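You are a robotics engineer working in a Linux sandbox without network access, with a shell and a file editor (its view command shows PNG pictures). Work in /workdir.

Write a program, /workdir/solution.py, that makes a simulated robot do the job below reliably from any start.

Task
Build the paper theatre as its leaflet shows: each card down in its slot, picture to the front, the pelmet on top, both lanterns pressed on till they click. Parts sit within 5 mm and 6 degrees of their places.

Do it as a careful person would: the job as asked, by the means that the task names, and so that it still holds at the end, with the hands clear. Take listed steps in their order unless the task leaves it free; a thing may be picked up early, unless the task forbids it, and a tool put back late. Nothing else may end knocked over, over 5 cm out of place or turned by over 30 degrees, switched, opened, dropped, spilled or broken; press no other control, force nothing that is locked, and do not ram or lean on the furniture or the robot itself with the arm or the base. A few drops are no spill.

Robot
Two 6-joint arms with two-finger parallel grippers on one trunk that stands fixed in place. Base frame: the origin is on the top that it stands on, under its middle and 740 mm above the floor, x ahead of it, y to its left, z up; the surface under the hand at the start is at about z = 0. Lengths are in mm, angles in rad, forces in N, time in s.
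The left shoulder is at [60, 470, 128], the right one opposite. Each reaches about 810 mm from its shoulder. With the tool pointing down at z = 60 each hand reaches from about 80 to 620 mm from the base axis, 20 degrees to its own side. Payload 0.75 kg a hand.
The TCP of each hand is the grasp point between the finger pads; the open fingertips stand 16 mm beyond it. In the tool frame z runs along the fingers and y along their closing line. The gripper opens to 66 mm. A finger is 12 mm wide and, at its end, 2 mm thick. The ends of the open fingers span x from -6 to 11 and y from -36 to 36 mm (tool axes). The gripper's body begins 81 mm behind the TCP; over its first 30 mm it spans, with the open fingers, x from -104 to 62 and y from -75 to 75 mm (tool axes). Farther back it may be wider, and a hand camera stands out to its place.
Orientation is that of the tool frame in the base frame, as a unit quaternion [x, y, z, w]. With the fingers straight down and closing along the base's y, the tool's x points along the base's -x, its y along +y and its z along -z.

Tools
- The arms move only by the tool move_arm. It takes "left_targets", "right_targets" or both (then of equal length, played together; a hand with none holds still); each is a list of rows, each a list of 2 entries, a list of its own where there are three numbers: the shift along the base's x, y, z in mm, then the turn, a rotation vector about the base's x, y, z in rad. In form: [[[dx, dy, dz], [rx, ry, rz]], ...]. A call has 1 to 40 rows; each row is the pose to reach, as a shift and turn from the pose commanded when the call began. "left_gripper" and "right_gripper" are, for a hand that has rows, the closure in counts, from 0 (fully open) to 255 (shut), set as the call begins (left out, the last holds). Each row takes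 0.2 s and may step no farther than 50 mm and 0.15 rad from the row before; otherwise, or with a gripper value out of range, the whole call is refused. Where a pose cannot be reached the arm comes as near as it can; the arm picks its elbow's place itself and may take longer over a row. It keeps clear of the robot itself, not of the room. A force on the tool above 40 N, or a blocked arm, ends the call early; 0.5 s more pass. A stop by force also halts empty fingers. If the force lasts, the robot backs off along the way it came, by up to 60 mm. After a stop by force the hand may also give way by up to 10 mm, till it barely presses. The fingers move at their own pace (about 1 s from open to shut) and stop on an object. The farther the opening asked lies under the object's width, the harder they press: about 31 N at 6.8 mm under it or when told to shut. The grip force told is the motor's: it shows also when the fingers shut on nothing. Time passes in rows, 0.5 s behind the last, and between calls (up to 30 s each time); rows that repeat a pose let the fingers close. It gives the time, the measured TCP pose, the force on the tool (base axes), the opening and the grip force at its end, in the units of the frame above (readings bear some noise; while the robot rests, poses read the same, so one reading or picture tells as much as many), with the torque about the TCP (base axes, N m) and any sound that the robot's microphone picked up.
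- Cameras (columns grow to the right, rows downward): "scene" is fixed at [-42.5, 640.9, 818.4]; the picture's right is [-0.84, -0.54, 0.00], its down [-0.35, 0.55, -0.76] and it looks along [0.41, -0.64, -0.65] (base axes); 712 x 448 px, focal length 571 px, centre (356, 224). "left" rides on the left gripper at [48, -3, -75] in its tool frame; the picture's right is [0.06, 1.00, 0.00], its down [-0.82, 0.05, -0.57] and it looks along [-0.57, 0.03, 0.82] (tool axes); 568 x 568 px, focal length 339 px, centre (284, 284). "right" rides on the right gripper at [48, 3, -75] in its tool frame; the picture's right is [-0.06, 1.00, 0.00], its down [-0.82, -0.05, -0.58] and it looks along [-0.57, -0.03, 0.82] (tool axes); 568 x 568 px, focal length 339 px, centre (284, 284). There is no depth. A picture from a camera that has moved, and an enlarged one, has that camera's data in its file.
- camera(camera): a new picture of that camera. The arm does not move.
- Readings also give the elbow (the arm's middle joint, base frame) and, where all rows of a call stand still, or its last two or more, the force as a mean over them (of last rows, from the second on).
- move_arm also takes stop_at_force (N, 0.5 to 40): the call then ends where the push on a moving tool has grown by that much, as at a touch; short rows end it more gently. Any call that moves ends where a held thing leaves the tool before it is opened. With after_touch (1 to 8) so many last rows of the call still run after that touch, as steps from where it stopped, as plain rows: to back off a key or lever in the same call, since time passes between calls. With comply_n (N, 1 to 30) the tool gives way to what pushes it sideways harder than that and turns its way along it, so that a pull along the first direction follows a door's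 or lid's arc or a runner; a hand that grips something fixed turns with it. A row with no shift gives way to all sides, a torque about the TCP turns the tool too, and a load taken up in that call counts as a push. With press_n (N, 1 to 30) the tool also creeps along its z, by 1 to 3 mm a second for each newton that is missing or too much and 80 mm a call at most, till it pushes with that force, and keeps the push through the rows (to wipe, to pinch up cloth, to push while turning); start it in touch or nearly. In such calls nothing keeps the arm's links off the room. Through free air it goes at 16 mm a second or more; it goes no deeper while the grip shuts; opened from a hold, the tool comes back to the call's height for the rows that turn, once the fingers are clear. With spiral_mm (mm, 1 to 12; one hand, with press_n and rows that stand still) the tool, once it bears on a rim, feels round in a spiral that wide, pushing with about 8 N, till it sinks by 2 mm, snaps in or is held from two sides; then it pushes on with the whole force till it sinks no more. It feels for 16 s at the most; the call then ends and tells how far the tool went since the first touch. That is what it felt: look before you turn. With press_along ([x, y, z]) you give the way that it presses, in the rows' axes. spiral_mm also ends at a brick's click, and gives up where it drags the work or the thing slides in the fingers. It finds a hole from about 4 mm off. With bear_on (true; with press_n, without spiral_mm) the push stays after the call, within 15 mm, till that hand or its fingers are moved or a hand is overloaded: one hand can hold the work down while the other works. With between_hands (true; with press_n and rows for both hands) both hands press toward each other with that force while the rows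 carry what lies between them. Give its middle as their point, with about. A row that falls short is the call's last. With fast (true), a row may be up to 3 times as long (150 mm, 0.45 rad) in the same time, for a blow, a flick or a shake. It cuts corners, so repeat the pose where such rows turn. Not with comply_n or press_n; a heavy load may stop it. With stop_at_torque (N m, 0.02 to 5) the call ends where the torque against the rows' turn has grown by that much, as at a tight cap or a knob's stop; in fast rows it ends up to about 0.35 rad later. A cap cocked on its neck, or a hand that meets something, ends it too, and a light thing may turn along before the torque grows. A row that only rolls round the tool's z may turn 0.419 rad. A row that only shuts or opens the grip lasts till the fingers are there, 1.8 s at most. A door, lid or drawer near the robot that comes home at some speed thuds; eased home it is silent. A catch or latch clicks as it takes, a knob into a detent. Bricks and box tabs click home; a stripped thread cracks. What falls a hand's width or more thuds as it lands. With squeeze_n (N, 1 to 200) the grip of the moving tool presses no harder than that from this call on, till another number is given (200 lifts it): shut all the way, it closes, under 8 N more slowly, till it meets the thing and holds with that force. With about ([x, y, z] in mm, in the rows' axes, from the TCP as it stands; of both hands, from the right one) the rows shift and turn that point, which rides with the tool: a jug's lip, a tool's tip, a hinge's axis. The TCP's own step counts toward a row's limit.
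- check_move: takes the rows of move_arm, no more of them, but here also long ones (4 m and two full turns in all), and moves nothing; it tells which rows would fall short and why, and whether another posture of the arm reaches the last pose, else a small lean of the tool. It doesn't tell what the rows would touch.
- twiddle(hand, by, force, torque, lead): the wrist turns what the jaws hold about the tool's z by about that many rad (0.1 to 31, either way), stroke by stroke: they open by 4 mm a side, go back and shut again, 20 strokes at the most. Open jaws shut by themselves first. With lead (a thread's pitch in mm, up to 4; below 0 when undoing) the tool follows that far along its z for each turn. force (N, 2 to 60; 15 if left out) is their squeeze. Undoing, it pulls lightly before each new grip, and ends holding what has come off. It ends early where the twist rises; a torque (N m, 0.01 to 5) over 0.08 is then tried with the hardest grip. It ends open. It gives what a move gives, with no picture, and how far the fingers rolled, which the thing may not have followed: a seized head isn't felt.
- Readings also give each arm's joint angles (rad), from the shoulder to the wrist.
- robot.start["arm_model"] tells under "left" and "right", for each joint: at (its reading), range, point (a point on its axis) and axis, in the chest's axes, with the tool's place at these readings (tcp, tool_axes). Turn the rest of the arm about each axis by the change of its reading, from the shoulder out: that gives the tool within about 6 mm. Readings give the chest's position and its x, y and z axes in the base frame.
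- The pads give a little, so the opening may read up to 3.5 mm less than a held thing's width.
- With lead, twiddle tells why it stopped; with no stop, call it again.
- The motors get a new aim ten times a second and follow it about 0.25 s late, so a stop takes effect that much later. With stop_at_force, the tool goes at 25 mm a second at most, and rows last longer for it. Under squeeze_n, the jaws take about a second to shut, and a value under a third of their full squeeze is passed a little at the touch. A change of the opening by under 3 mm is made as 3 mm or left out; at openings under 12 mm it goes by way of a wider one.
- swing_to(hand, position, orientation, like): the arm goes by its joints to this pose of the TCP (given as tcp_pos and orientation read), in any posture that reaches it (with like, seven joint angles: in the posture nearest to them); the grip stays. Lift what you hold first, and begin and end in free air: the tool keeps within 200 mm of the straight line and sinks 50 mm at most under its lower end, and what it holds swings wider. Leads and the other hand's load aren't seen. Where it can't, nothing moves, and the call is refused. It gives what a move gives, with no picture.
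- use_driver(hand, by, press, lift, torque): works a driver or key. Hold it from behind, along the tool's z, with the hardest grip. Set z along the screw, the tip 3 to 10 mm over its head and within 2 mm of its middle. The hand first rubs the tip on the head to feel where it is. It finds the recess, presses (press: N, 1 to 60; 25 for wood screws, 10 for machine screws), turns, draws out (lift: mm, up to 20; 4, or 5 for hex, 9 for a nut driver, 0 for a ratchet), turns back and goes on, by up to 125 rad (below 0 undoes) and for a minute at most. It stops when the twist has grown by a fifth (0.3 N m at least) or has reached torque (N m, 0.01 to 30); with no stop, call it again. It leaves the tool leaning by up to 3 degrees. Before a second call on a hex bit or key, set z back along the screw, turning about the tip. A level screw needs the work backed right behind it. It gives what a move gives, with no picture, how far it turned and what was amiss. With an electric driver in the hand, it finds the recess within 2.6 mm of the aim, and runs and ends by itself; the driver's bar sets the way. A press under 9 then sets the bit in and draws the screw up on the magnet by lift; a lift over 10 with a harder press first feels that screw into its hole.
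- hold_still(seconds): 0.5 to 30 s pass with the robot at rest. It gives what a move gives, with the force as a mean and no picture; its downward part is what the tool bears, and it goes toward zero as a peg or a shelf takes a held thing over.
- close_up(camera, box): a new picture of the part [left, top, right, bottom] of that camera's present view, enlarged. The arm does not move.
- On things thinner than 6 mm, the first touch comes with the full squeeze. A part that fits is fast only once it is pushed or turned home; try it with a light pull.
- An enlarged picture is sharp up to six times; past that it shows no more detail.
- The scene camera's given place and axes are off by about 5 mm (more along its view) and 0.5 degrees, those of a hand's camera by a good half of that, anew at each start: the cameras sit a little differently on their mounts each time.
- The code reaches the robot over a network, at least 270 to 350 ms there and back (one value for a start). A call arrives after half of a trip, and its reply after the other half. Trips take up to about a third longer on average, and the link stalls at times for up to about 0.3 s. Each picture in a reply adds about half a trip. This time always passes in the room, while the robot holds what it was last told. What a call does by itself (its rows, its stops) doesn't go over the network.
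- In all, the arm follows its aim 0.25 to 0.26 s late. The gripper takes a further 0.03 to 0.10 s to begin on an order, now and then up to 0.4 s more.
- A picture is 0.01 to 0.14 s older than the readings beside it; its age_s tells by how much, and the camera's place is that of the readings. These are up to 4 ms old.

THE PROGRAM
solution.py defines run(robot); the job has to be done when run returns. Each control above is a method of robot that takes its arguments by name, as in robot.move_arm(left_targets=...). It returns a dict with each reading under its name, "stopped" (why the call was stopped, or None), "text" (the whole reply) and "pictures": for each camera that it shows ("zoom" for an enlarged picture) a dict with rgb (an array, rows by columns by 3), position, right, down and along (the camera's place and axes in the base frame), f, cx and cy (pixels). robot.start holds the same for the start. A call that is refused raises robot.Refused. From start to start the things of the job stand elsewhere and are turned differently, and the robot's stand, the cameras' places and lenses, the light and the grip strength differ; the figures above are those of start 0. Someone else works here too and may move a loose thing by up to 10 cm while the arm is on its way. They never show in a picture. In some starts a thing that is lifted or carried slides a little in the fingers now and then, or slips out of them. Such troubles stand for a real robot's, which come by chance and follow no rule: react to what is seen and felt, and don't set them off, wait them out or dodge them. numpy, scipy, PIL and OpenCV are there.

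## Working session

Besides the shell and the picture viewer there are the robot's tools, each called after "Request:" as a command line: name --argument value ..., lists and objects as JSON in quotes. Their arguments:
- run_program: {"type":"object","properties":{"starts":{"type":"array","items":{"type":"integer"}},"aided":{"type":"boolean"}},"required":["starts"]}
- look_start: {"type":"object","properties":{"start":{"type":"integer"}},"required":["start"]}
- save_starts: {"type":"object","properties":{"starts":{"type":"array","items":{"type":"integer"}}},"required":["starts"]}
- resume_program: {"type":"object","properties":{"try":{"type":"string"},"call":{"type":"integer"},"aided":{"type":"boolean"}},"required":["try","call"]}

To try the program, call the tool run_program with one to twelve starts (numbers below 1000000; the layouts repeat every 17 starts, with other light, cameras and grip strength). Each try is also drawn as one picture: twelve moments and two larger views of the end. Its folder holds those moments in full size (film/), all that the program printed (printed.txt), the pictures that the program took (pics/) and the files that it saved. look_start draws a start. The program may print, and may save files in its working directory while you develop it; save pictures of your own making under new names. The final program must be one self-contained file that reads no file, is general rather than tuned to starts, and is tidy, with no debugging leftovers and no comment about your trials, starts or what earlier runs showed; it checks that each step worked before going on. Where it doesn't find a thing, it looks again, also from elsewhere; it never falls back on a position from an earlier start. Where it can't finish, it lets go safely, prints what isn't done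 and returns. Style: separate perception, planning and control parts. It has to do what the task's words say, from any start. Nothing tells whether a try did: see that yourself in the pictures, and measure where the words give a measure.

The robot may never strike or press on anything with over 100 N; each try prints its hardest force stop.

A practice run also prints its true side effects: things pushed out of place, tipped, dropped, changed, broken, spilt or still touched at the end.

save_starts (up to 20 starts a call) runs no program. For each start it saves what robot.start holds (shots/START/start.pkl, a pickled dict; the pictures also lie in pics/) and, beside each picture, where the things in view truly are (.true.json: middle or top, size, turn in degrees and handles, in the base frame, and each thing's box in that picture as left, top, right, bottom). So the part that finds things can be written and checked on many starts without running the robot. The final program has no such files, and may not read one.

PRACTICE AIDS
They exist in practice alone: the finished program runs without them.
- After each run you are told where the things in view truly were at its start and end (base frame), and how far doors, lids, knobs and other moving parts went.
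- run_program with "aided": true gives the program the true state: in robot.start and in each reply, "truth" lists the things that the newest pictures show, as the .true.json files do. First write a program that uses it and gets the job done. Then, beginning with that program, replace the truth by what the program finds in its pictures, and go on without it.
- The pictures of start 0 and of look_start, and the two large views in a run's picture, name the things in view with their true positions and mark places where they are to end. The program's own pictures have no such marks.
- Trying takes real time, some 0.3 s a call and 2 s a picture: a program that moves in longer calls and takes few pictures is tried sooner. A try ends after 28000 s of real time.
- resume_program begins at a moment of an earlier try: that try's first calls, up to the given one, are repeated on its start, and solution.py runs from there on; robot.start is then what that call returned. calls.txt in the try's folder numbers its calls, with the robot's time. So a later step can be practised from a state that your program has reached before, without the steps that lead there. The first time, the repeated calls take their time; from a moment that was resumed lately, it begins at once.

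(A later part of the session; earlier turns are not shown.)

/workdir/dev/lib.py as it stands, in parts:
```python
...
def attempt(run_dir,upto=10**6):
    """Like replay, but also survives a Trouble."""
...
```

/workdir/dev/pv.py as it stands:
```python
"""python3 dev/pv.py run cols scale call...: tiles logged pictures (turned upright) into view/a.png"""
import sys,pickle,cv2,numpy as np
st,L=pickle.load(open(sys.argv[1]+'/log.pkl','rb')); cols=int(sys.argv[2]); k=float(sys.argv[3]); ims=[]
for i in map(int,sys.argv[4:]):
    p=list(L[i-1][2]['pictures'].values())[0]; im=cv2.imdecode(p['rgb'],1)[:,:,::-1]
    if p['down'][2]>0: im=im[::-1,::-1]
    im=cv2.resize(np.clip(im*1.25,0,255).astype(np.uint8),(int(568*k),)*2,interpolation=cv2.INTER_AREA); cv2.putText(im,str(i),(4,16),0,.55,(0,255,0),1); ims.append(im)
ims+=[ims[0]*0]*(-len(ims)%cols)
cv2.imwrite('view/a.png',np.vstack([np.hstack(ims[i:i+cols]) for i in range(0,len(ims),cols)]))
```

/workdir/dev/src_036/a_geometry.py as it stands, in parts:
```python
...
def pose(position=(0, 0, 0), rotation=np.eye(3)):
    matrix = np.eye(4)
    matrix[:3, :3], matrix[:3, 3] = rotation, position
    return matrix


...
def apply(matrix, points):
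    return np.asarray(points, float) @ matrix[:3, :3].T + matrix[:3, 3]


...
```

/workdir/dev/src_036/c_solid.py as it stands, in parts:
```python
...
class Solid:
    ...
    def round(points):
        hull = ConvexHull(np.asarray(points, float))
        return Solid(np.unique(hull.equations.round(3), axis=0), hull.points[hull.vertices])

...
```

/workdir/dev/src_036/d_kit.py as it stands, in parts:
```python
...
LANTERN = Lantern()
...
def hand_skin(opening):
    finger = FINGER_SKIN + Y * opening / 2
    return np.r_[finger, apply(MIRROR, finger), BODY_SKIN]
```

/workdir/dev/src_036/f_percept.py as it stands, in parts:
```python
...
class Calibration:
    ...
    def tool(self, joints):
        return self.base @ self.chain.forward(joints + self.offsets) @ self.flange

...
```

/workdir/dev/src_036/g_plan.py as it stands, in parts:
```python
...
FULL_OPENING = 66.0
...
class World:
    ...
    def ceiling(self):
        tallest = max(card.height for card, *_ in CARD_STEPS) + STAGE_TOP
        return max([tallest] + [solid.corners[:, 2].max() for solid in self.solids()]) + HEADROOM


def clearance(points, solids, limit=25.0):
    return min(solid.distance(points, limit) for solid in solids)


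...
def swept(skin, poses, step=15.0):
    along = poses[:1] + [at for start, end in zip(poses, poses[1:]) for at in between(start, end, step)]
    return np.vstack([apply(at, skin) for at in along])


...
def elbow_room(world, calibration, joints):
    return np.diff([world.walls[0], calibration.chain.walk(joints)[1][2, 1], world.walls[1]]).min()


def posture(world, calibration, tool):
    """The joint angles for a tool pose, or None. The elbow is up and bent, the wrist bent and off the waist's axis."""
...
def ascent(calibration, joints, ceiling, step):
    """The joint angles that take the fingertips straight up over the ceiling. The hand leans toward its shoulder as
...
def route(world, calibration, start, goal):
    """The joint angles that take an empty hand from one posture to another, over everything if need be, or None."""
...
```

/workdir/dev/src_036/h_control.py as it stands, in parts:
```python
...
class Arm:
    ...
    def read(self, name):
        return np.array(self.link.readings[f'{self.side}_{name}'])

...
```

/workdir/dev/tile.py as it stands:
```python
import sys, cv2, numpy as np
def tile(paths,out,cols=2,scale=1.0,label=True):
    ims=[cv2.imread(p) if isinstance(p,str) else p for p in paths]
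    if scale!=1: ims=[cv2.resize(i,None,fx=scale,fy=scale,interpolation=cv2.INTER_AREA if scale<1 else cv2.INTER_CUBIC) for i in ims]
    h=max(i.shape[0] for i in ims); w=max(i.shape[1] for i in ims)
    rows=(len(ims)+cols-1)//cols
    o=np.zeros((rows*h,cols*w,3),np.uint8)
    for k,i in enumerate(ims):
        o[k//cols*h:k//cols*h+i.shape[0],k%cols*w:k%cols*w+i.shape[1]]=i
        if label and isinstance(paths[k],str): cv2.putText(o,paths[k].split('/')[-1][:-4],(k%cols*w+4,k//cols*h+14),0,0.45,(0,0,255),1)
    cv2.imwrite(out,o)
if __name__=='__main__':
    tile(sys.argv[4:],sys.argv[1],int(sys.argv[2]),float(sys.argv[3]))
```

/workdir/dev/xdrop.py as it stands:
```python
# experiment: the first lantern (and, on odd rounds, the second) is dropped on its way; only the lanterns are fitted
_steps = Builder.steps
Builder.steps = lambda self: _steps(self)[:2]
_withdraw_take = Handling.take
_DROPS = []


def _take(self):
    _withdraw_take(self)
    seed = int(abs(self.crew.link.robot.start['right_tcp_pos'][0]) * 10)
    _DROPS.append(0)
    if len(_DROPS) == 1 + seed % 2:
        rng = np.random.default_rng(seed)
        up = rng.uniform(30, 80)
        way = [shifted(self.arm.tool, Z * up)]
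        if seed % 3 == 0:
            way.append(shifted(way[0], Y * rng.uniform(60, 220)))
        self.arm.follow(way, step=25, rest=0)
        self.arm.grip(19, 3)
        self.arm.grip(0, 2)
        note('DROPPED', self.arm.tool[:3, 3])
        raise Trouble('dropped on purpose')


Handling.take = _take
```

```bash
cd /workdir && cat src/k_build.py; for s in 3 6 9 11; do echo "== $s"; tail -25 runs/036_start$s/notes.txt | cut -c1-200; done
```

```text
# ======================================================================================================
# The job: the leaflet's steps
# ======================================================================================================


class Builder:
    def __init__(self, robot):
        self.crew = Crew(robot)
        self.world = self.crew.world
        self.lanterns = []    # those that were last seen loose

    def find_stage_again(self):
        stage = self.world.stage
        for arm in self.crew.viewers(Edges.of([ring(130, 0)], 15).moved(stage.pose)):
            found = self.crew.stage_seen(arm, self.crew.hiders(arm))
            if found is not None:
                stage.local = level(found)
                return
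        raise Trouble('the stage is nowhere in sight')

    def find_card_again(self, card):
        for arm in self.crew.viewers(card.kind.edges.moved(card.pose), self.world.solids(card, card.board)):
            view = arm.look(card.solid.corners, 40)
            share = find_standing(view, card.kind, card.pose, self.crew.hiders(arm, card), reach=10)[1]
            note('again', card.kind.name, share)
            if share and share > 0.5:
                return
        raise Trouble(f'the {card.kind.name} is no longer in its slot')

    def spot_lantern(self, looks_before):
        """Looks for a loose lantern, each time from elsewhere: where one was last, then round the boards."""
        world, crew = self.world, self.crew
        world.things = [thing for thing in world.things if thing.kind is not LANTERN or thing.board is world.stage]
        taken = [thing.pose[:3, 3] for thing in world.things if thing.kind is LANTERN]
        places = [lantern.pose[:3, 3] for lantern in self.lanterns if lantern.board is None][:1]
        places += [apply(world.pelmet.board.pose, [x, y, 0]) for x, y in ((-80, 0), (-140, 90), (-120, -90))]
        places += [apply(world.stage.pose, [x, y, 0]) for x, y in ((-130, -50), (0, -50), (-130, 80))]
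        for place in places:
            arm, area = crew.arm_beside(pose(place)), Edges.of([ring(70, 0) + place], 15)
            posts = list(itertools.islice(crew.vantages(arm, area, elevations=(50, 62)), 12))
            if not posts:
                continue
            crew.travel(arm, posts[5 * looks_before % len(posts)])
            found = [Thing(LANTERN, where) for where in find_lanterns(arm.look(), world.floors_at, place, 200)
                     if all(np.linalg.norm(where[:3, 3] - peg) > 12 for peg in taken)]
            if found:
                world.things += found
                found.sort(key=lambda one: (not upright(one.pose), np.linalg.norm(one.pose[:3, 3] - place)))
                self.lanterns = found
                return
        raise Trouble('a lantern is nowhere in sight')

    def attempt(self, plan, *details):
        """Plans a handling and carries it out. Gives what went wrong, if anything did, once the hand is free again."""
        handling = None
        try:
            handling = plan(self.crew, *details)
            return handling.carry_out()
        except FAULTS as fault:
            note('FAULT', fault, _traceback.format_exc()[-400:] if not isinstance(fault, Trouble) else '')
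            if handling:
                handling.abandon()
            return fault

    def fit_lantern(self, peg):
        fault, looks = None, itertools.count()
        for _ in range(12):
            if not isinstance(fault, Misjudged):
                persist(lambda: self.spot_lantern(next(looks)))
            lantern = self.lanterns[0]
            if not upright(lantern.pose):
                fault = self.attempt(Righting, lantern) or Trouble('a lantern does not stand up')
                continue
            fault = self.attempt(LanternErrand, lantern, pose([*peg, 0]))
            if fault is None:
                return
            if lantern.board is not None:
                break
            if not isinstance(fault, Misjudged):
                self.find_stage_again()
        raise fault

    def fit_card(self, errand, card, place):
        for _ in range(4):
            fault = self.attempt(errand, card, pose(place))
            if fault is None:
                return
            self.find_stage_again()
            self.find_card_again(card)
        raise fault

    def steps(self):
        """The leaflet's steps: what each is called, and what does it."""
        cards = [(card.name, lambda i=i, slot=slot: self.fit_card(CardErrand, self.world.cards[i], [*slot, 0]))
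                 for i, (card, _, _, slot) in enumerate(CARD_STEPS)]
        return ([('lantern', functools.partial(self.fit_lantern, peg)) for peg in PEGS] + cards
                + [('pelmet', lambda: self.fit_card(PelmetErrand, self.world.pelmet, PELMET_PLACE))])

    def build(self):
        left = self.steps()
        try:
            Survey(self.crew).carry_out()
            while left:
                left[0][1]()
                left.pop(0)
        except FAULTS as fault:
            note('GIVE UP', _traceback.format_exc()[-600:])
            print(f'Stopped: {fault}. Not done: {", ".join(name for name, _ in left)}.')
        else:
            print('The theatre is built.')
        self.stand_back()

    def stand_back(self):
        for arm in self.crew.arms.values():
            try:
                self.crew.park(arm)
            except FAULTS as fault:
                print(f'The {arm.side} arm stays where it is: {fault}.')


def run(robot):
    Builder(robot).build()
== 3
[184]   lantern [ 223.94 -344.58   24.  ] [-1. -0.  0.] -0.26
[184]   lantern [ 224.17 -367.81   24.  ] [-1.    0.07  0.  ] -0.51
[184]   lantern [ 223.96 -346.45   24.  ] [-1.    0.03  0.  ] -0.26
[184]   lantern [ 223.72 -321.06   24.  ] [-0.99 -0.11  0.  ] -0.51
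[186]   lantern [ 223.56 -104.87   30.  ] [-0.8  0.6  0. ] 0.77
[186] plan lantern right tilt 45.00 0.00
[186] righting [ 117.02 -208.13    0.7 ] [-0.   -0.09  1.  ]
[190]   sighted [-12.47  14.26  -1.  ] 0.81
[190] FAULT a lantern does not lie as it seemed to 
[192] plan lantern right tilt 0.00 77.00
[192] FAULT the right arm has no clear way 
[193] GIVE UP ^^^^^^^^^^^^^^^^^^^^^^^^^^^^^^^^^^^^^^^^^
  File "solution.py", line 1554, in viewers
    self.travel(arm, goal)
    ~~~~~~~~~~~^^^^^^^^^^^
  File "solution.py", line 1530, in travel
    self.park(other)
    ~~~~~~~~~^^^^^^^
  File "solution.py", line 1520, in park
    self.travel(arm, posture(self.world, arm.calibration, parked), make_way=False, rest=0)
    ~~~~~~~~~~~^^^^^^^^^^^^^^^^^^^^^^^^^^^^^^^^^^^^^^^^^^^^^^^^^^^^^^^^^^^^^^^^^^^^^^^^^^^
  File "solution.py", line 1527, in travel
    raise Trouble(f'the {arm.side} arm has no clear way')
<run_path>.Trouble: the right arm has no clear way

== 6
[148]   lantern [ 206.82 -506.57    8.  ] [ 0. -1.  0.] 0.85
[148]   lantern [ 275.67 -448.78   24.  ] [-0.93 -0.36  0.  ] -0.52
[148] FAULT a lantern lies out of reach 
[150]   lantern [ 205.42 -505.3     8.  ] [ 0.28 -0.96  0.  ] 0.56
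[150]   lantern [ 276.17 -401.38   24.  ] [-1.    0.09  0.  ] -0.31
[150] FAULT a lantern lies out of reach 
[152]   lantern [ 206.4  -507.06    8.  ] [-0.01 -1.    0.  ] 0.84
[152]   lantern [ 274.54 -450.66   24.  ] [-0.91 -0.42  0.  ] -0.50
[152] FAULT a lantern lies out of reach 
[154]   lantern [ 206.69 -506.56    8.  ] [-0. -1.  0.] 0.82
[154] FAULT a lantern lies out of reach 
[154] GIVE UP ile "solution.py", line 2237, in build
    left[0][1]()
    ~~~~~~~~~~^^
  File "solution.py", line 2214, in fit_lantern
    raise fault
  File "solution.py", line 2190, in attempt
    handling = plan(self.crew, *details)
  File "solution.py", line 1750, in __init__
    transfer, self.goal = plan_righting(crew.world, crew.calibrations(), crew.permits, part)
                          ~~~~~~~~~~~~~^^^^^^^^^^^^^^^^^^^^^^^^^^^^^^^^^^^^^^^^^^^^^^^^^^^^^
  File "solution.py", line 1247, in plan_righting
    raise Trouble('a lantern lies out of reach')
<run_path>.Trouble: a lantern lies out of reach

== 9
[123]   lantern [ 223.24 -364.07   24.  ] [-0.9   0.44  0.  ] -0.43
[123]   lantern [ 223.18 -344.54   24.  ] [-0.91  0.41  0.  ] -0.18
[123]   lantern [ 223.48 -316.37   24.  ] [-0.97  0.26  0.  ] -0.46
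[123]   lantern [  83.35 -168.07    7.  ] [0. 0. 1.] -0.38
[123]   lantern [ 179.67 -227.92    8.  ] [0.99 0.17 0.  ] 0.72
[123]   lantern [ 524.26 -280.25   24.  ] [-0.98  0.2   0.  ] 0.11
[123] FAULT a lantern lies out of reach 
[125]   lantern [ 117.38 -203.32    8.  ] [-1.  0.  0.] 0.93
[125]   lantern [ 180.3  -227.78    8.  ] [0.98 0.19 0.  ] 0.83
[125]   lantern [ 337.87 -278.26   24.  ] [-0.95 -0.31  0.  ] -0.09
[125] FAULT a lantern lies out of reach 
[125] GIVE UP ile "solution.py", line 2237, in build
    left[0][1]()
    ~~~~~~~~~~^^
  File "solution.py", line 2214, in fit_lantern
    raise fault
  File "solution.py", line 2190, in attempt
    handling = plan(self.crew, *details)
  File "solution.py", line 1750, in __init__
    transfer, self.goal = plan_righting(crew.world, crew.calibrations(), crew.permits, part)
                          ~~~~~~~~~~~~~^^^^^^^^^^^^^^^^^^^^^^^^^^^^^^^^^^^^^^^^^^^^^^^^^^^^^
  File "solution.py", line 1247, in plan_righting
    raise Trouble('a lantern lies out of reach')
<run_path>.Trouble: a lantern lies out of reach

== 11
[85]   lantern [ 412.41 -262.54    8.  ] [-0.83  0.56  0.  ] 0.18
[85] FAULT a lantern lies out of reach 
[87]   lantern [ 238.39 -289.7    24.  ] [-0.27 -0.96  0.  ] 0.79
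[87]   lantern [ 238.39 -289.71   24.  ] [-0.27 -0.96  0.  ] 0.79
[87]   lantern [ 262.56 -315.68   24.  ] [0.59 0.81 0.  ] 0.58
[87]   lantern [ 270.05 -321.14   23.  ] [0. 0. 1.] 0.10
[87]   lantern [ 481.29 -323.71    7.  ] [0. 0. 1.] 0.20
[87]   lantern [ 411.5  -353.47   24.  ] [-0.99  0.16  0.  ] -0.42
[87]   lantern [ 413.41 -347.62    8.  ] [-1.    0.07  0.  ] -0.46
[87]   lantern [ 439.13 -349.58    8.  ] [-0.98  0.19  0.  ] -0.38
[87] FAULT a lantern lies out of reach 
[87] GIVE UP ile "solution.py", line 2237, in build
    left[0][1]()
    ~~~~~~~~~~^^
  File "solution.py", line 2214, in fit_lantern
    raise fault
  File "solution.py", line 2190, in attempt
    handling = plan(self.crew, *details)
  File "solution.py", line 1750, in __init__
    transfer, self.goal = plan_righting(crew.world, crew.calibrations(), crew.permits, part)
                          ~~~~~~~~~~~~~^^^^^^^^^^^^^^^^^^^^^^^^^^^^^^^^^^^^^^^^^^^^^^^^^^^^^
  File "solution.py", line 1247, in plan_righting
    raise Trouble('a lantern lies out of reach')
<run_path>.Trouble: a lantern lies out of reach
```

```bash
cd /workdir && cat > /tmp/a.py <<'E'
exec(open('dev/lib.py').read())
exec(open('dev/xdrop.py').read())
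import io,contextlib
b=attempt('runs/036_start3',191)
arm=b.crew.arms['right']; w=b.world
print(arm.joints, arm.tool, arm.opening)
for t in w.things:
    if t.kind is LANTERN: print(t.pose[:3,3],t.pose[:3,2])
cal=arm.calibration
for ceil in (0,w.ceiling()):
    try:
        up=ascent(cal,arm.joints,ceil,40); print(ceil,len(up),up[-1])
    except Trouble as e: print(ceil,e)
parked = pose([280, -480, 290], np.c_[-X, Y, -Z])
g=posture(w,cal,parked); print(g)
print(route(w,cal,arm.joints,g))
print(elbow_room(w,cal,arm.joints))
E
python3 /tmp/a.py 2>&1 | tail -30; cat runs/036_start3/calls.txt | tail -12; grep -n "FAULT\|DROPPED\|AGAIN" runs/036_start3/notes.txt | cut -c1-160
```

```text
[ 1.47  0.51  1.56 -0.68  1.55  2.29] [[  -0.56    0.61    0.56  218.95]
 [   0.42    0.79   -0.44 -100.71]
 [  -0.72   -0.01   -0.7    80.21]
 [   0.      0.      0.      1.  ]] 27.9
[180.57 -74.05  22.  ] [0. 0. 1.]
[211.09 -90.61  22.  ] [0. 0. 1.]
0 1 [ 1.47  0.51  1.56 -0.68  1.55  2.29]
164.0 3 [ 1.47  0.38  1.39 -0.7   1.79  2.11]
[-0.04 -0.44  1.79 -0.03  1.76 -0.03]
None
386.0681920679407
183 450.3 s move_arm
184 450.7 s camera
185 456.0 s move_arm
186 456.4 s camera
187 462.6 s move_arm
188 467.7 s move_arm
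189 469.7 s move_arm
190 470.0 s camera
191 472.1 s move_arm
192 474.4 s move_arm
193 477.2 s move_arm
194 479.1 s move_arm
80:[135] DROPPED [184.63 -74.16 111.75]
81:[135] FAULT dropped on purpose 
90:[146] FAULT a lantern does not lie as it seemed to 
93:[153] FAULT a lantern is not where it was 
108:[168] FAULT a lantern does not lie as it seemed to 
111:[175] FAULT a lantern is not where it was 
123:[190] FAULT a lantern does not lie as it seemed to 
125:[192] FAULT the right arm has no clear way 
```

```bash
cd /workdir && cat src/d_kit.py src/f_percept2.py
```

```text
# ======================================================================================================
# The kit and the hand. A card's frame lies at the middle of its shoulders, with its picture toward -x.
# Outlines are given as (right, up) on the picture; a board's frame lies at the middle of its top.
# ======================================================================================================

TAB_DEPTH = 12.0
STAGE_TOP, RACK_TOP = 22.0, 16.0


def on_face(line, x):
    return np.array([(x, -right, up) for right, up in line], float)


def closed(line):
    return line + line[:1]


def symmetric(right_half):
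    return closed(right_half + [(-right, up) for right, up in right_half[::-1]])


def grass(half_width):
    return [(half_width, 0), (half_width, 3), (half_width - 4, 5.2)]


def star(right, up, radius):
    angles = np.arange(11) * np.pi / 5
    return list([right, up] + np.c_[np.sin(angles), np.cos(angles)] * radius * np.resize([1, 0.42], (11, 1)))


def ring(radius, height):
    angles = np.arange(32) * np.pi / 16
    return np.c_[radius * np.cos(angles), radius * np.sin(angles), np.full(32, height)]


class Card:
    """A kind of card: its painted outlines, the length of its tab and where fingertips may take it."""
    foot, depth = -Z * TAB_DEPTH, TAB_DEPTH    # its lowest point, and how far that goes in
    tilts, yaws = np.radians(range(0, 49, 8)), [0.0]    # of the hand that takes it
    toll = 3.6    # the room in mm that a tilt of one rad is worth
    slip = spread([0.03, 2, 3], [10, 0.02, 0.02])    # how far from where it is thought to be it may sit in the fingers

    def __init__(self, name, paint, tab, grips, thickness=3.0):
        self.name, self.tab, self.grips, self.thickness = name, tab, on_face(grips, 0), thickness
        self.span = thickness + 20    # of the fingers as they take it; among the cards on the stage they open less
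        self.opening = self.span if grips[0][1] > 90 or thickness > 5 else thickness + 11
        outline = np.vstack(paint)
        self.height = outline[:, 1].max()
        self.edges = Edges.of([on_face(line, -self.thickness / 2) for line in paint], np.ptp(outline, axis=0).sum() / 70)
        faces = np.r_[on_face(outline, -self.thickness / 2), on_face(outline, self.thickness / 2)]
        self.solid = Solid.round(faces)
        self.skin = np.r_[self.solid.skin(8), box([0], [-tab / 2, 0, tab / 2], [-TAB_DEPTH])]
        tab_line = [(-tab / 2, 0), (-tab / 2, -TAB_DEPTH), (tab / 2, -TAB_DEPTH), (tab / 2, 0)]
        self.border = Edges.of([on_face(line, 0) for line in (paint[0], tab_line)], 0.5).points

    def edges_from(self, eye):
        """The edges that show from a point in the card's frame."""
        return self.edges


class Pelmet(Card):
    """The thick card with a groove in its underside. Its red reaches round its top and ends as far as a seam."""
    OUTLINE = symmetric([(99.6, -9.35), (99.6, 13.7), (42.8, 13.7), (37.8, 20.1), (29.9, 24.7), (19.9, 27.6), (8, 29.3)])
    TRIM = [[(100, 9.65), (-100, 9.65)], [(-100, 11.6), (100, 11.6)], star(21.9, 16.6, 3.5), star(-21.9, 16.6, 3.5)]
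    SEAM = 7.2    # behind the face
    slip = spread([1.5, 2, 3], [10, 0.5, 0.5])

    def __init__(self):
        super().__init__('pelmet', [self.OUTLINE] + self.TRIM, 200, [(0, 8)], 11.0)
        face = -self.thickness / 2
        rim = [on_face(self.OUTLINE[:-1], face)]
        self.rim = Edges.of(rim, 4, tone=GREEN) + Edges.of([rim[0][:2], rim[0][-2:]], 1.5, tone=GREEN)
        self.trim = Edges.of([on_face(line, face) for line in self.TRIM + [self.OUTLINE[-2:]]], 6, tone=GREEN)
        self.crest = Solid.round(np.r_[rim[0][2:-2], rim[0][2:-2] + X * self.thickness])

    def edges_from(self, eye):
        facing = ((eye - self.rim.points) * np.cross(X, self.rim.along)).sum(1) > 0
        edges = self.trim + self.rim[~facing] + self.rim[facing].moved(pose(X * self.SEAM))
        return edges[edges.seen_from(eye, [self.crest], -0.2)]


FLOWER_BED = Card('flower bed', [symmetric([
    (56, 0), (56, 11), (53.6, 15.7), (48, 17.8), (42.7, 16), (39.5, 18.8), (36, 19.7), (32.5, 18.8), (29.4, 16.1),
    (24, 17.8), (18.6, 16.1), (15.5, 18.8), (12, 19.7), (8.5, 18.8), (5.4, 16.1), (1.5, 17.6)])],
    90, [(0, 7), (-24, 7), (24, 7)])
GOOSE = Card('goose', [
    [(-5, 5.8), (-12, 5.2), (-16, 3), (-16, 0)] + grass(16) + [(3, 5.9), (2.9, 11.6), (5, 12.4), (9.7, 15.6), (12.1, 21),
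     (12.6, 27), (11.6, 34), (11.3, 41), (11.9, 45), (18.4, 46.4), (13.2, 48.9), (11.7, 51.4), (8.8, 52.4), (5.3, 50.7),
     (3.2, 47), (3.4, 38), (3, 30.6), (1.4, 27.8), (-4, 26.6), (-12, 26.3), (-18.6, 27.1), (-16.3, 20.4), (-12.2, 15.1),
     (-4.9, 11.6), (-5, 5.8)],
    closed([(-13, 23.6), (-9, 18.5), (-4, 16.3), (0, 16), (3.5, 18), (5, 21.3), (2, 23.5), (-4, 24.7)]),
    [(1.1, 11.3), (1.1, 5.9), (-3.1, 5.9), (-3.1, 11.3)]],
    24, [(7.5, 30)])
OWL = Card('owl', [symmetric(grass(16) + [
    (6.1, 5.7), (6.1, 9.4), (10, 12.5), (12.6, 17.2), (14.5, 15.9), (17.5, 16), (19.2, 19.5), (18.7, 24), (16.3, 29),
    (12.8, 31.2), (10.8, 35.2), (6.8, 39.2), (1.1, 53.3), (2.4, 55.5), (1.2, 57.7)])],
    26, [(0, 32)])
CAKE = Card('cake', [symmetric([
    (13, 0), (13, 3), (3, 3), (3, 11.8), (20, 11.8), (20, 15), (17, 15), (17, 29.7), (12, 29.7), (12, 42.7),
    (7.5, 42.7), (7.5, 52.7), (1.3, 52.7), (1.3, 62), (2, 65.5), (0.7, 68.5)])],
    20, [(0, 38)])
HILLS = Card('hills', [closed([
    (-84, 0), (84, 0), (84, 38.7), (73, 42.2), (60, 44.8), (45, 45.8), (30, 44.7), (16, 41.5), (4, 37), (-6, 44),
    (-17, 49.3), (-30, 52.8), (-42, 53.7), (-56, 52.5), (-70, 48.2), (-84, 40)])],
    130, [(-42, 40), (45, 32), (-60, 38), (62, 32)])
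FIR = Card('fir tree', [symmetric(grass(16.2) + [
    (3, 6), (3, 15.3), (22.6, 16.8), (11.2, 34.2), (19.2, 35), (9.9, 51.5), (15.2, 52.2), (7.8, 67.8), (10.7, 68.3),
    (0.1, 99.8)])],
    28, [(0, 72)])
BLOSSOM = Card('blossom tree', [closed([(-4.7, 5.9), (-10.2, 5.2), (-14.2, 3), (-14.2, 0)] + grass(14.2) + [
    (4.7, 5.9), (3.2, 20), (3.1, 50.4), (9.3, 50), (14.3, 51.8), (17.8, 57), (17.8, 62.7), (14.7, 68.3), (14.2, 76),
    (15.8, 79.5), (16.2, 85.2), (13, 90.4), (7.4, 93.3), (2.4, 92.5), (-1.9, 89.9), (-7.6, 90), (-11.9, 88.8),
    (-15.9, 85.2), (-16.9, 79.5), (-15.2, 74), (-14.9, 67), (-17.8, 60.8), (-17.6, 55.2), (-14.4, 50.2), (-8.8, 48),
    (-3.1, 49), (-3.2, 20)])],
    22, [(0, 74), (0, 80)])
SKY = Card('night sky', [symmetric([(84, 0), (84, 111), (82, 116), (77, 118)])], 150, [(0, 98), (-45, 98), (45, 98)])
DRAPE = [(-11.2, 0), (11.2, 0), (9.5, 12), (7, 25), (3, 36), (2.4, 40), (2.7, 44), (5.5, 51), (13, 66), (20, 84),
         (24.5, 98), (26.6, 109), (26.8, 122), (-11.2, 122)]
LEFT_CURTAIN = Card('left curtain', [closed(DRAPE)], 18, [(5, 102)])
RIGHT_CURTAIN = Card('right curtain', [closed([(-right, up) for right, up in DRAPE[::-1]])], 18, [(-5, 102)])
PELMET = Pelmet()
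PELMET_SLOT, PELMET_PLACE = (-35, 0, 0), (-60, 0, LEFT_CURTAIN.height)
CURTAIN_SPAN = 156.0    # between the middles of the curtains' tops


class Lantern:
    """Its frame lies at the middle of its base, with z toward its cap."""
    name, thickness, height = 'lantern', 16.0, 21.0
    span = opening = 28.0
    foot, depth = np.zeros(3), 8.0
    grips, toll = [Z * 5.0], 30.0
    tilts, yaws = np.radians([0, 12, 24]), np.radians(range(0, 360, 30))
    body = np.r_[ring(8, 0), ring(8, 14.1)]
    cap = [np.r_[ring(8, 14.1), ring(3.6, 18.5)], np.r_[ring(3.6, 18.5), ring(2, 21)]]
    solid = Solid.round(np.r_[body[::4], cap[1][32::4]])
    skin, edges = solid.corners, Edges.of([ring(9, 2), ring(9, 12)], 2)


LANTERN = Lantern()

# The leaflet's cards in its order: the kind, its rack and its slot there, and its slot on the stage.
CARD_STEPS = [
    (FLOWER_BED, 0, (-85, 0), (-36, 0)),
    (GOOSE, 0, (-35, -70), (-12, 25)),
    (OWL, 0, (-35, 70), (-12, -25)),
    (CAKE, 0, (-35, 0), (12, 0)),
    (HILLS, 0, (20, 0), (36, 0)),
    (FIR, 1, (20, 0), (12, 50)),
    (FIR, 1, (85, -75), (12, -50)),
    (BLOSSOM, 1, (20, 70), (-12, 70)),
    (BLOSSOM, 1, (20, -70), (-12, -70)),
    (SKY, 0, (85, 0), (60, 0)),
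    (LEFT_CURTAIN, 1, (85, 5), (-60, 83)),
    (RIGHT_CURTAIN, 1, (85, 75), (-60, -83)),
]
PEGS, PEG_RADIUS = [(-60, 34), (-60, -34)], 3.0


def slot_rim(card, x, y):
    half = card.tab / 2
    sides = [[(x + sign * 2.9, y - sign * half, 0), (x + sign * 2.9, y + sign * half, 0)] for sign in (1, -1)]
    ends = [[(x + sign * across, y + sign * (half + 1.8), 0) for across in (1.5, -1.5)] for sign in (1, -1)]
    return Edges.of(sides, min(6, card.tab / 6), floor=0.55) + Edges.of(ends, 1.5, floor=0.55)


class Board:
    """The stage or a rack."""

    def __init__(self, name, depth, width, height):
        self.name, self.height = name, height
        x, y = depth / 2, width / 2
        self.rim = Edges.of([closed([(-x, -y, 0), (-x, y, 0), (x, y, 0), (x, -y, 0)])], 7)
        self.solid = Solid.round(box([-x, x], [-y, y], [-height, 0]))


STAGE = Board('stage', 150, 206, STAGE_TOP)
SLOT_RIMS = functools.reduce(Edges.__add__, [slot_rim(card, *slot) for card, _, _, slot in CARD_STEPS])
RACK = Board('rack', 200, 210, RACK_TOP)

# The hand, in the tool's frame. A finger's y is counted from its place at the opening.
FINGERTIP = np.array([2.6, -0.6, 16])
FINGER_LINES = [[(13.4, 13.6, -12), (7.9, 2.5, 14.5)], [(6, 0.05, 16), (-1.5, 0.05, 15.8)],
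                [(-2.83, 0.21, 14), (-22.4, 5.62, -40)]]
FINGER = Solid.round(np.r_[box([-2.3, 7.6], [0, 2], [16]), box([-23, 21], [5.6, 25], [-40]),
                           box([-28, 28], [7, 26], [-52]), box([-22, 22], [8, 26], [-74])])
HAND_BODY = [Solid.round(box(*sides)) for sides in (
    ([-26, 24], [-77, 77], [-100, -74]), ([-112, -35], [-30, 30], [-142, -97]), ([-40, 36], [-36, 36], [-230, -100]))]
HAND_CAMERA = Solid.round(box([20, 64], [-14, 14], [-94, -72]))
FINGER_SKIN = FINGER.skin(5)
BODY_SKIN = np.vstack([solid.skin(12) for solid in HAND_BODY + [HAND_CAMERA]])
MIRROR = np.diag([1.0, -1, 1, 1])


def finger_edges(opening):
    lines = [np.array(line) + Y * opening / 2 for line in FINGER_LINES]
    return Edges.of(lines + [apply(MIRROR, line[::-1]) for line in lines], 2)


def finger_solids(tool, opening):
    return [FINGER.moved(tool @ side @ pose(Y * opening / 2)) for side in (np.eye(4), MIRROR)]


def hand_solids(tool, opening):
    return finger_solids(tool, opening) + [solid.moved(tool) for solid in HAND_BODY + [HAND_CAMERA]]


def hand_skin(opening):
    finger = FINGER_SKIN + Y * opening / 2
    return np.r_[finger, apply(MIRROR, finger), BODY_SKIN]
def ramp(values, start, end):
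    return np.clip((values - start) / (end - start), 0, 1)


class LanternView:
    """How much each pixel of a view looks like a lantern's yellow body, and like its black cap, from -1 to 1.
    Where a lantern is known to be near a pose, its own colour there tells it from the shadows round it."""

    def __init__(self, view, near=None):
        self.view, self.scale = view, int(np.ceil(1000 / view.focal))
        enlarged = cv2.resize(cv2.GaussianBlur(view.rgb, (0, 0), 0.5), None, fx=self.scale, fy=self.scale)
        red, green, blue = (enlarged.transpose(2, 0, 1) + 3) / float(np.percentile(view.rgb[..., 0], 90))
        paleness, vividness, limits = blue / green, green - blue, np.array([0.56, 0.34])
        if near is not None:
            outline = cv2.convexHull((self.scale * view.project(apply(near, LANTERN.body))).astype(np.int32))
            body = cv2.fillConvexPoly(np.zeros(red.shape, np.uint8), outline, 1) > 0
            own = np.median(paleness[body & (vividness >= np.percentile(vividness[body], 70))])
            limits = np.minimum(limits, own + [0.16, 0.06])
        yellow = np.minimum.reduce([ramp(paleness, *limits.tolist()), ramp(np.abs(green / red - 0.8), 0.24, 0.14),
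                                    ramp(vividness, 0.1, 0.22)])
        self.vivid = (yellow > 0.5) & (vividness > 0.3)    # the boards' shaded sides are a duller yellow
        self.looks = [2 * yellow - 1, 2 * ramp(red, 0.55, 0.3) - 1]

    def spots(self):
        """The middles of the yellow patches."""
        _, _, stats, middles = cv2.connectedComponentsWithStats(self.vivid.astype(np.uint8))
        return (middles[1:][stats[1:, cv2.CC_STAT_AREA] > 12 * self.scale ** 2] + 0.5) / self.scale

    def cover(self, where):
        """For the body and the cap of a lantern at this pose: the sum of the looks that it covers, and its area."""
        relative = inverse(self.view.camera) @ where
        outlines = [self.scale * self.view.pixels(apply(relative, points)).clip(-100, 700)
                    for points in [LANTERN.body] + LANTERN.cap]
        low = np.floor(np.vstack(outlines).min(0)) - 2
        size = (np.vstack(outlines).max(0) + 3 - low).astype(int)
        masks = np.zeros((2, size[1], size[0]), np.uint8)
        for index in (0, 1, 2) if inverse(relative)[2, 3] > LANTERN.body[:, 2].max() else (1, 2, 0):
            hull = cv2.convexHull(np.round((outlines[index] - low - 0.5) * 16).astype(np.int32))
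            for layer, mask in enumerate(masks):
                cv2.fillConvexPoly(mask, hull, int(layer == min(index, 1)), cv2.LINE_8, 4)
        seen = [cv2.warpAffine(looks, np.c_[np.eye(2), -low], size) for looks in self.looks]
        return (masks * seen).sum((1, 2), float) / self.scale ** 2, masks.sum((1, 2)) / self.scale ** 2

    def gain(self, where):
        return self.cover(where)[0].sum()


def climb(score, steps):
    """The values near zero that score best."""
    simplex = np.r_[np.zeros((1, len(steps))), np.diag(steps)]
    options = {'initial_simplex': simplex, 'xatol': 0.02, 'fatol': np.inf, 'maxfev': 300}
    return minimize(lambda values: -score(values), simplex[0], method='Nelder-Mead', options=options).x


def resting(x, y, floor, heading=None):
    """The pose of a lantern with the middle of its body here: standing, or lying with its cap this way."""
    if heading is None:
        return pose([x, y, floor])
    return placement(x, y, heading, floor + LANTERN.thickness / 2) @ pose(-X * 7, turn(Y * np.pi / 2))


def fit_resting(looks, x, y, floor):
    """The pose of a lantern that rests near here, and how well it explains the picture."""
    def lying(heading):
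        return lambda change: resting(x + change[0], y + change[1], floor, heading + change[2] / 10)

    def standing(change):
        return resting(x + change[0], y + change[1], floor)

    def fitted(guess, steps):
        return guess(climb(lambda change: looks.gain(guess(change)), steps))

    guesses = sorted(map(lying, np.arange(12) * np.pi / 6), key=lambda guess: -looks.gain(guess(np.zeros(3))))
    best = max([fitted(guess, [2, 2, 2]) for guess in guesses[:3]] + [fitted(standing, [2, 2])], key=looks.gain)
    gains, areas = looks.cover(best)
    return best, ((gains + 0.1 * areas.sum()) / (areas + 0.1 * areas.sum())).min()


def find_lanterns(view, floors_at, near, reach):
    """The poses of the lanterns that rest within this reach of a point, the clearest first."""
    looks, found = LanternView(view), []
    for spot, floor in itertools.product(looks.spots(), (STAGE_TOP, RACK_TOP, 0.0)):
        point = view.point_at(spot, floor + 7)
        if floor in floors_at(point) and np.linalg.norm((point - near)[:2]) < reach:
            found.append(fit_resting(looks, *point[:2], floor))
            note('  lantern', apply(found[-1][0], Z * 7), found[-1][0][:3, 2], found[-1][1])
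    poses = []
    for where, share in sorted(found, key=lambda entry: -entry[1]):
        if share > 0.3 and all(np.linalg.norm(where[:3, 3] - other[:3, 3]) > 15 for other in poses):
            poses.append(where)
    return poses


def find_held_lantern(views, tool, hold):
    """The pose of a lantern in the tool's frame, and how well it explains the views."""
    looks = [LanternView(view, tool @ hold) for view in views]
    pinch = pose(apply(inverse(hold), FINGERTIP) + Z * 4)

    def slid(change):
        return hold @ pinch @ pose(change[:3], turn(X * change[3] / 10)) @ inverse(pinch)

    def gain(change):
        covered = [each.cover(tool @ slid(change))[0][0] / pixels_per_mm(each.view, tool @ hold) ** 2 for each in looks]
        return sum(covered) - 0.3 * change @ change

    change = climb(gain, [1, 1.5, 1.5, 1])
    change += climb(lambda more: gain(change + more), [0.4] * 4)
    gains, areas = looks[0].cover(tool @ slid(change))
    return slid(change), gains[0] / areas[0]


def find_peg(view, near):
    """How far a peg stands from where it is expected, across the line of sight."""
    right = unit(np.cross(apply(inverse(near), view.camera[:3, 3]), -Z)) * PEG_RADIUS
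    sides = Edges.of([[right + Z, right + Z * 7], [Z * 7 - right, Z - right]], 0.5)
    fit = refine([sight_of(view, sides, near)], spread([0.7, 0.7, 0.01], 0.001), radius=pixels_per_mm(view, near))
    note('  peg', fit.unknowns[:2], fit.shares[0])
    return near[:3, :3] @ fit.unknowns[:3] * (fit.shares[0] > 0.6)
```

```bash
cd /workdir && cat >> /tmp/a.py <<'E'
start,goal=arm.joints,g
obstacles, skin = w.obstacles(), hand_skin(FULL_OPENING)
ends = [cal.tool(start), cal.tool(goal)]
print([[round(clearance(apply(tool, skin), [o], 35),1) for o in obstacles[:9]] for tool in ends])
for by_hub in (0,1):
  for ceiling in (0,164,194,234):
    try: up, down = [[joints] + ascent(cal, joints, ceiling, 40) for joints in (start, goal)]
    except Trouble as e: print(ceiling,e); continue
    halfway = (up[-1] + down[-1]) / 2
    stops = [up[-1]] + [np.r_[min(halfway[0], 0.9), -0.1, 1.6, 0, 1.6, halfway[5]]] * by_hub + [down[-1]]
    across = [joints for first, last in zip(stops, stops[1:]) for joints in np.linspace(first, last, int(np.abs(first - last).max() / 0.11) + 3)]
    s=swept(skin, [cal.tool(joints) for joints in across], 30)
    print(by_hub,ceiling,[round(clearance(s,[o]),1) for o in obstacles[:9]], min(elbow_room(w,cal,j) for j in up+across+down))
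E
python3 /tmp/a.py 2>&1 | tail -9; python3 dev/pv.py runs/036_start3 4 0.7 137 146 153 168 175 186 190; cat runs/036_start3/printed.txt
```

```text
[[np.float64(11.8), np.float64(35.0), np.float64(35.0), np.float64(35.0), np.float64(35.0), np.float64(35.0), np.float64(35.0), np.float64(35.0), np.float64(35.0)], [np.float64(35.0), np.float64(35.0), np.float64(35.0), np.float64(35.0), np.float64(35.0), np.float64(35.0), np.float64(35.0), np.float64(35.0), np.float64(35.0)]]
0 0 [np.float64(11.8), np.float64(25.0), np.float64(25.0), np.float64(25.0), np.float64(25.0), np.float64(25.0), np.float64(25.0), np.float64(25.0), np.float64(25.0)] 183.75394925061545
0 164 [np.float64(11.8), np.float64(25.0), np.float64(25.0), np.float64(25.0), np.float64(25.0), np.float64(25.0), np.float64(25.0), np.float64(25.0), np.float64(25.0)] 182.77245496399485
0 194 [np.float64(11.8), np.float64(25.0), np.float64(25.0), np.float64(25.0), np.float64(25.0), np.float64(25.0), np.float64(25.0), np.float64(25.0), np.float64(25.0)] 182.57196360447068
0 234 [np.float64(11.8), np.float64(25.0), np.float64(25.0), np.float64(25.0), np.float64(25.0), np.float64(25.0), np.float64(25.0), np.float64(25.0), np.float64(25.0)] 182.52570698599862
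1 0 [np.float64(11.8), np.float64(25.0), np.float64(25.0), np.float64(25.0), np.float64(25.0), np.float64(25.0), np.float64(25.0), np.float64(25.0), np.float64(25.0)] 181.077443077902
1 164 [np.float64(11.8), np.float64(25.0), np.float64(25.0), np.float64(25.0), np.float64(25.0), np.float64(25.0), np.float64(25.0), np.float64(25.0), np.float64(25.0)] 180.9786012554231
1 194 [np.float64(11.8), np.float64(25.0), np.float64(25.0), np.float64(25.0), np.float64(25.0), np.float64(25.0), np.float64(25.0), np.float64(25.0), np.float64(25.0)] 180.97540804831442
1 234 [np.float64(11.8), np.float64(25.0), np.float64(25.0), np.float64(25.0), np.float64(25.0), np.float64(25.0), np.float64(25.0), np.float64(25.0), np.float64(25.0)] 180.97113672579178
Stopped: the right arm has no clear way. Not done: lantern.
The right arm stays where it is: the right arm has no clear way.Traceback (most recent call last):
  File "/workdir/dev/pv.py", line 5, in <module>
    p=list(L[i-1][2]['pictures'].values())[0]; im=cv2.imdecode(p['rgb'],1)[:,:,::-1]
      ~~~~~~~~~~~~~~~~~~~~~~~~~~~~~~~~~~~~^^^
IndexError: list index out of range
```

View /workdir/view/a.png

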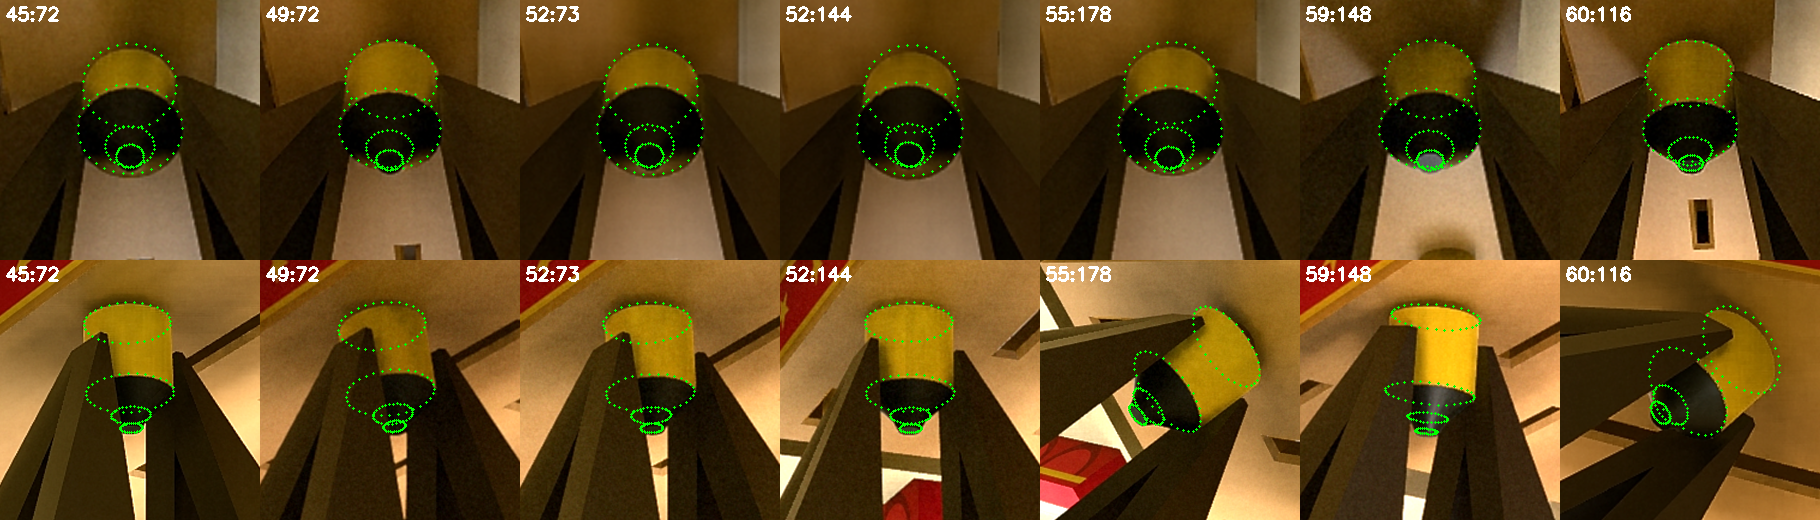

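```bash
cd /workdir && sed -n 78,125p runs/036_start3/notes.txt | cut -c1-150 | grep -v " -0\.[0-9]*$"; grep camera runs/036_start3/calls.txt | tail -14 | tr '\n' ';'; python3 dev/pv.py runs/036_start3 4 0.8 146 153 168 175 186 190
```

```text
[130]     lower [0.14 0.46 0.2 ] 0.30 [1.9 0.4 8.1]
[131] gripped 14.90 [ 0.1  -0.25  0.08  0.17 -0.01  0.25]
[135] DROPPED [184.63 -74.16 111.75]
[135] FAULT dropped on purpose 
[140]   stage [-0.72 -0.94  0.44 -0.21  0.1  -0.06] 1.00 342
[143]   lantern [ 224.97 -103.71   30.  ] [-0.75  0.67  0.  ] 0.79
[143] plan lantern right tilt 45.00 0.00
[143] righting [ 115.92 -208.03    0.7 ] [-0.   -0.09  1.  ]
[146]   sighted [-13.27  13.29  -1.  ] 0.82
[146] FAULT a lantern does not lie as it seemed to 
[148] plan lantern right tilt 0.00 77.00
[153]   sighted [-18.56 -34.31   1.  ] 0.20
[153] FAULT a lantern is not where it was 
[158]   stage [-0.17 -0.12  0.6  -0.23  0.08  0.11] 0.99 334
[160]   lantern [180.48 -74.    29.  ] [0. 0. 1.] 0.90
[160]   lantern [ 229.81 -104.93   30.  ] [-0.39 -0.92  0.  ] 0.01
[165]   lantern [ 225.06 -103.63   30.  ] [-0.77  0.64  0.  ] 0.83
[165]   lantern [180.15 -73.67  29.  ] [0. 0. 1.] 0.73
[165] plan lantern right tilt 45.00 0.00
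[165] righting [ 115.96 -208.39    0.7 ] [-0.   -0.09  1.  ]
[168]   sighted [-13.7   13.14  -1.  ] 0.83
[168] FAULT a lantern does not lie as it seemed to 
[170] plan lantern right tilt 0.00 77.00
[175] FAULT a lantern is not where it was 
[180]   stage [ 1.06  0.27  1.32 -0.31  0.12  0.  ] 0.98 380
[182]   lantern [180.26 -73.71  29.  ] [0. 0. 1.] 0.86
[186]   lantern [ 223.56 -104.87   30.  ] [-0.8  0.6  0. ] 0.77
[186] plan lantern right tilt 45.00 0.00
[186] righting [ 117.02 -208.13    0.7 ] [-0.   -0.09  1.  ]
[190]   sighted [-12.47  14.26  -1.  ] 0.81
[190] FAULT a lantern does not lie as it seemed to 
[192] plan lantern right tilt 0.00 77.00
[192] FAULT the right arm has no clear way 
115 258.1 s camera;119 271.7 s camera;143 325.8 s camera;146 335.9 s camera;153 357.6 s camera;160 378.7 s camera;162 385.7 s camera;165 395.8 s camera;168 403.2 s camera;175 424.5 s camera;182 444.7 s camera;184 450.7 s camera;186 456.4 s camera;190 470.0 s camera;
```

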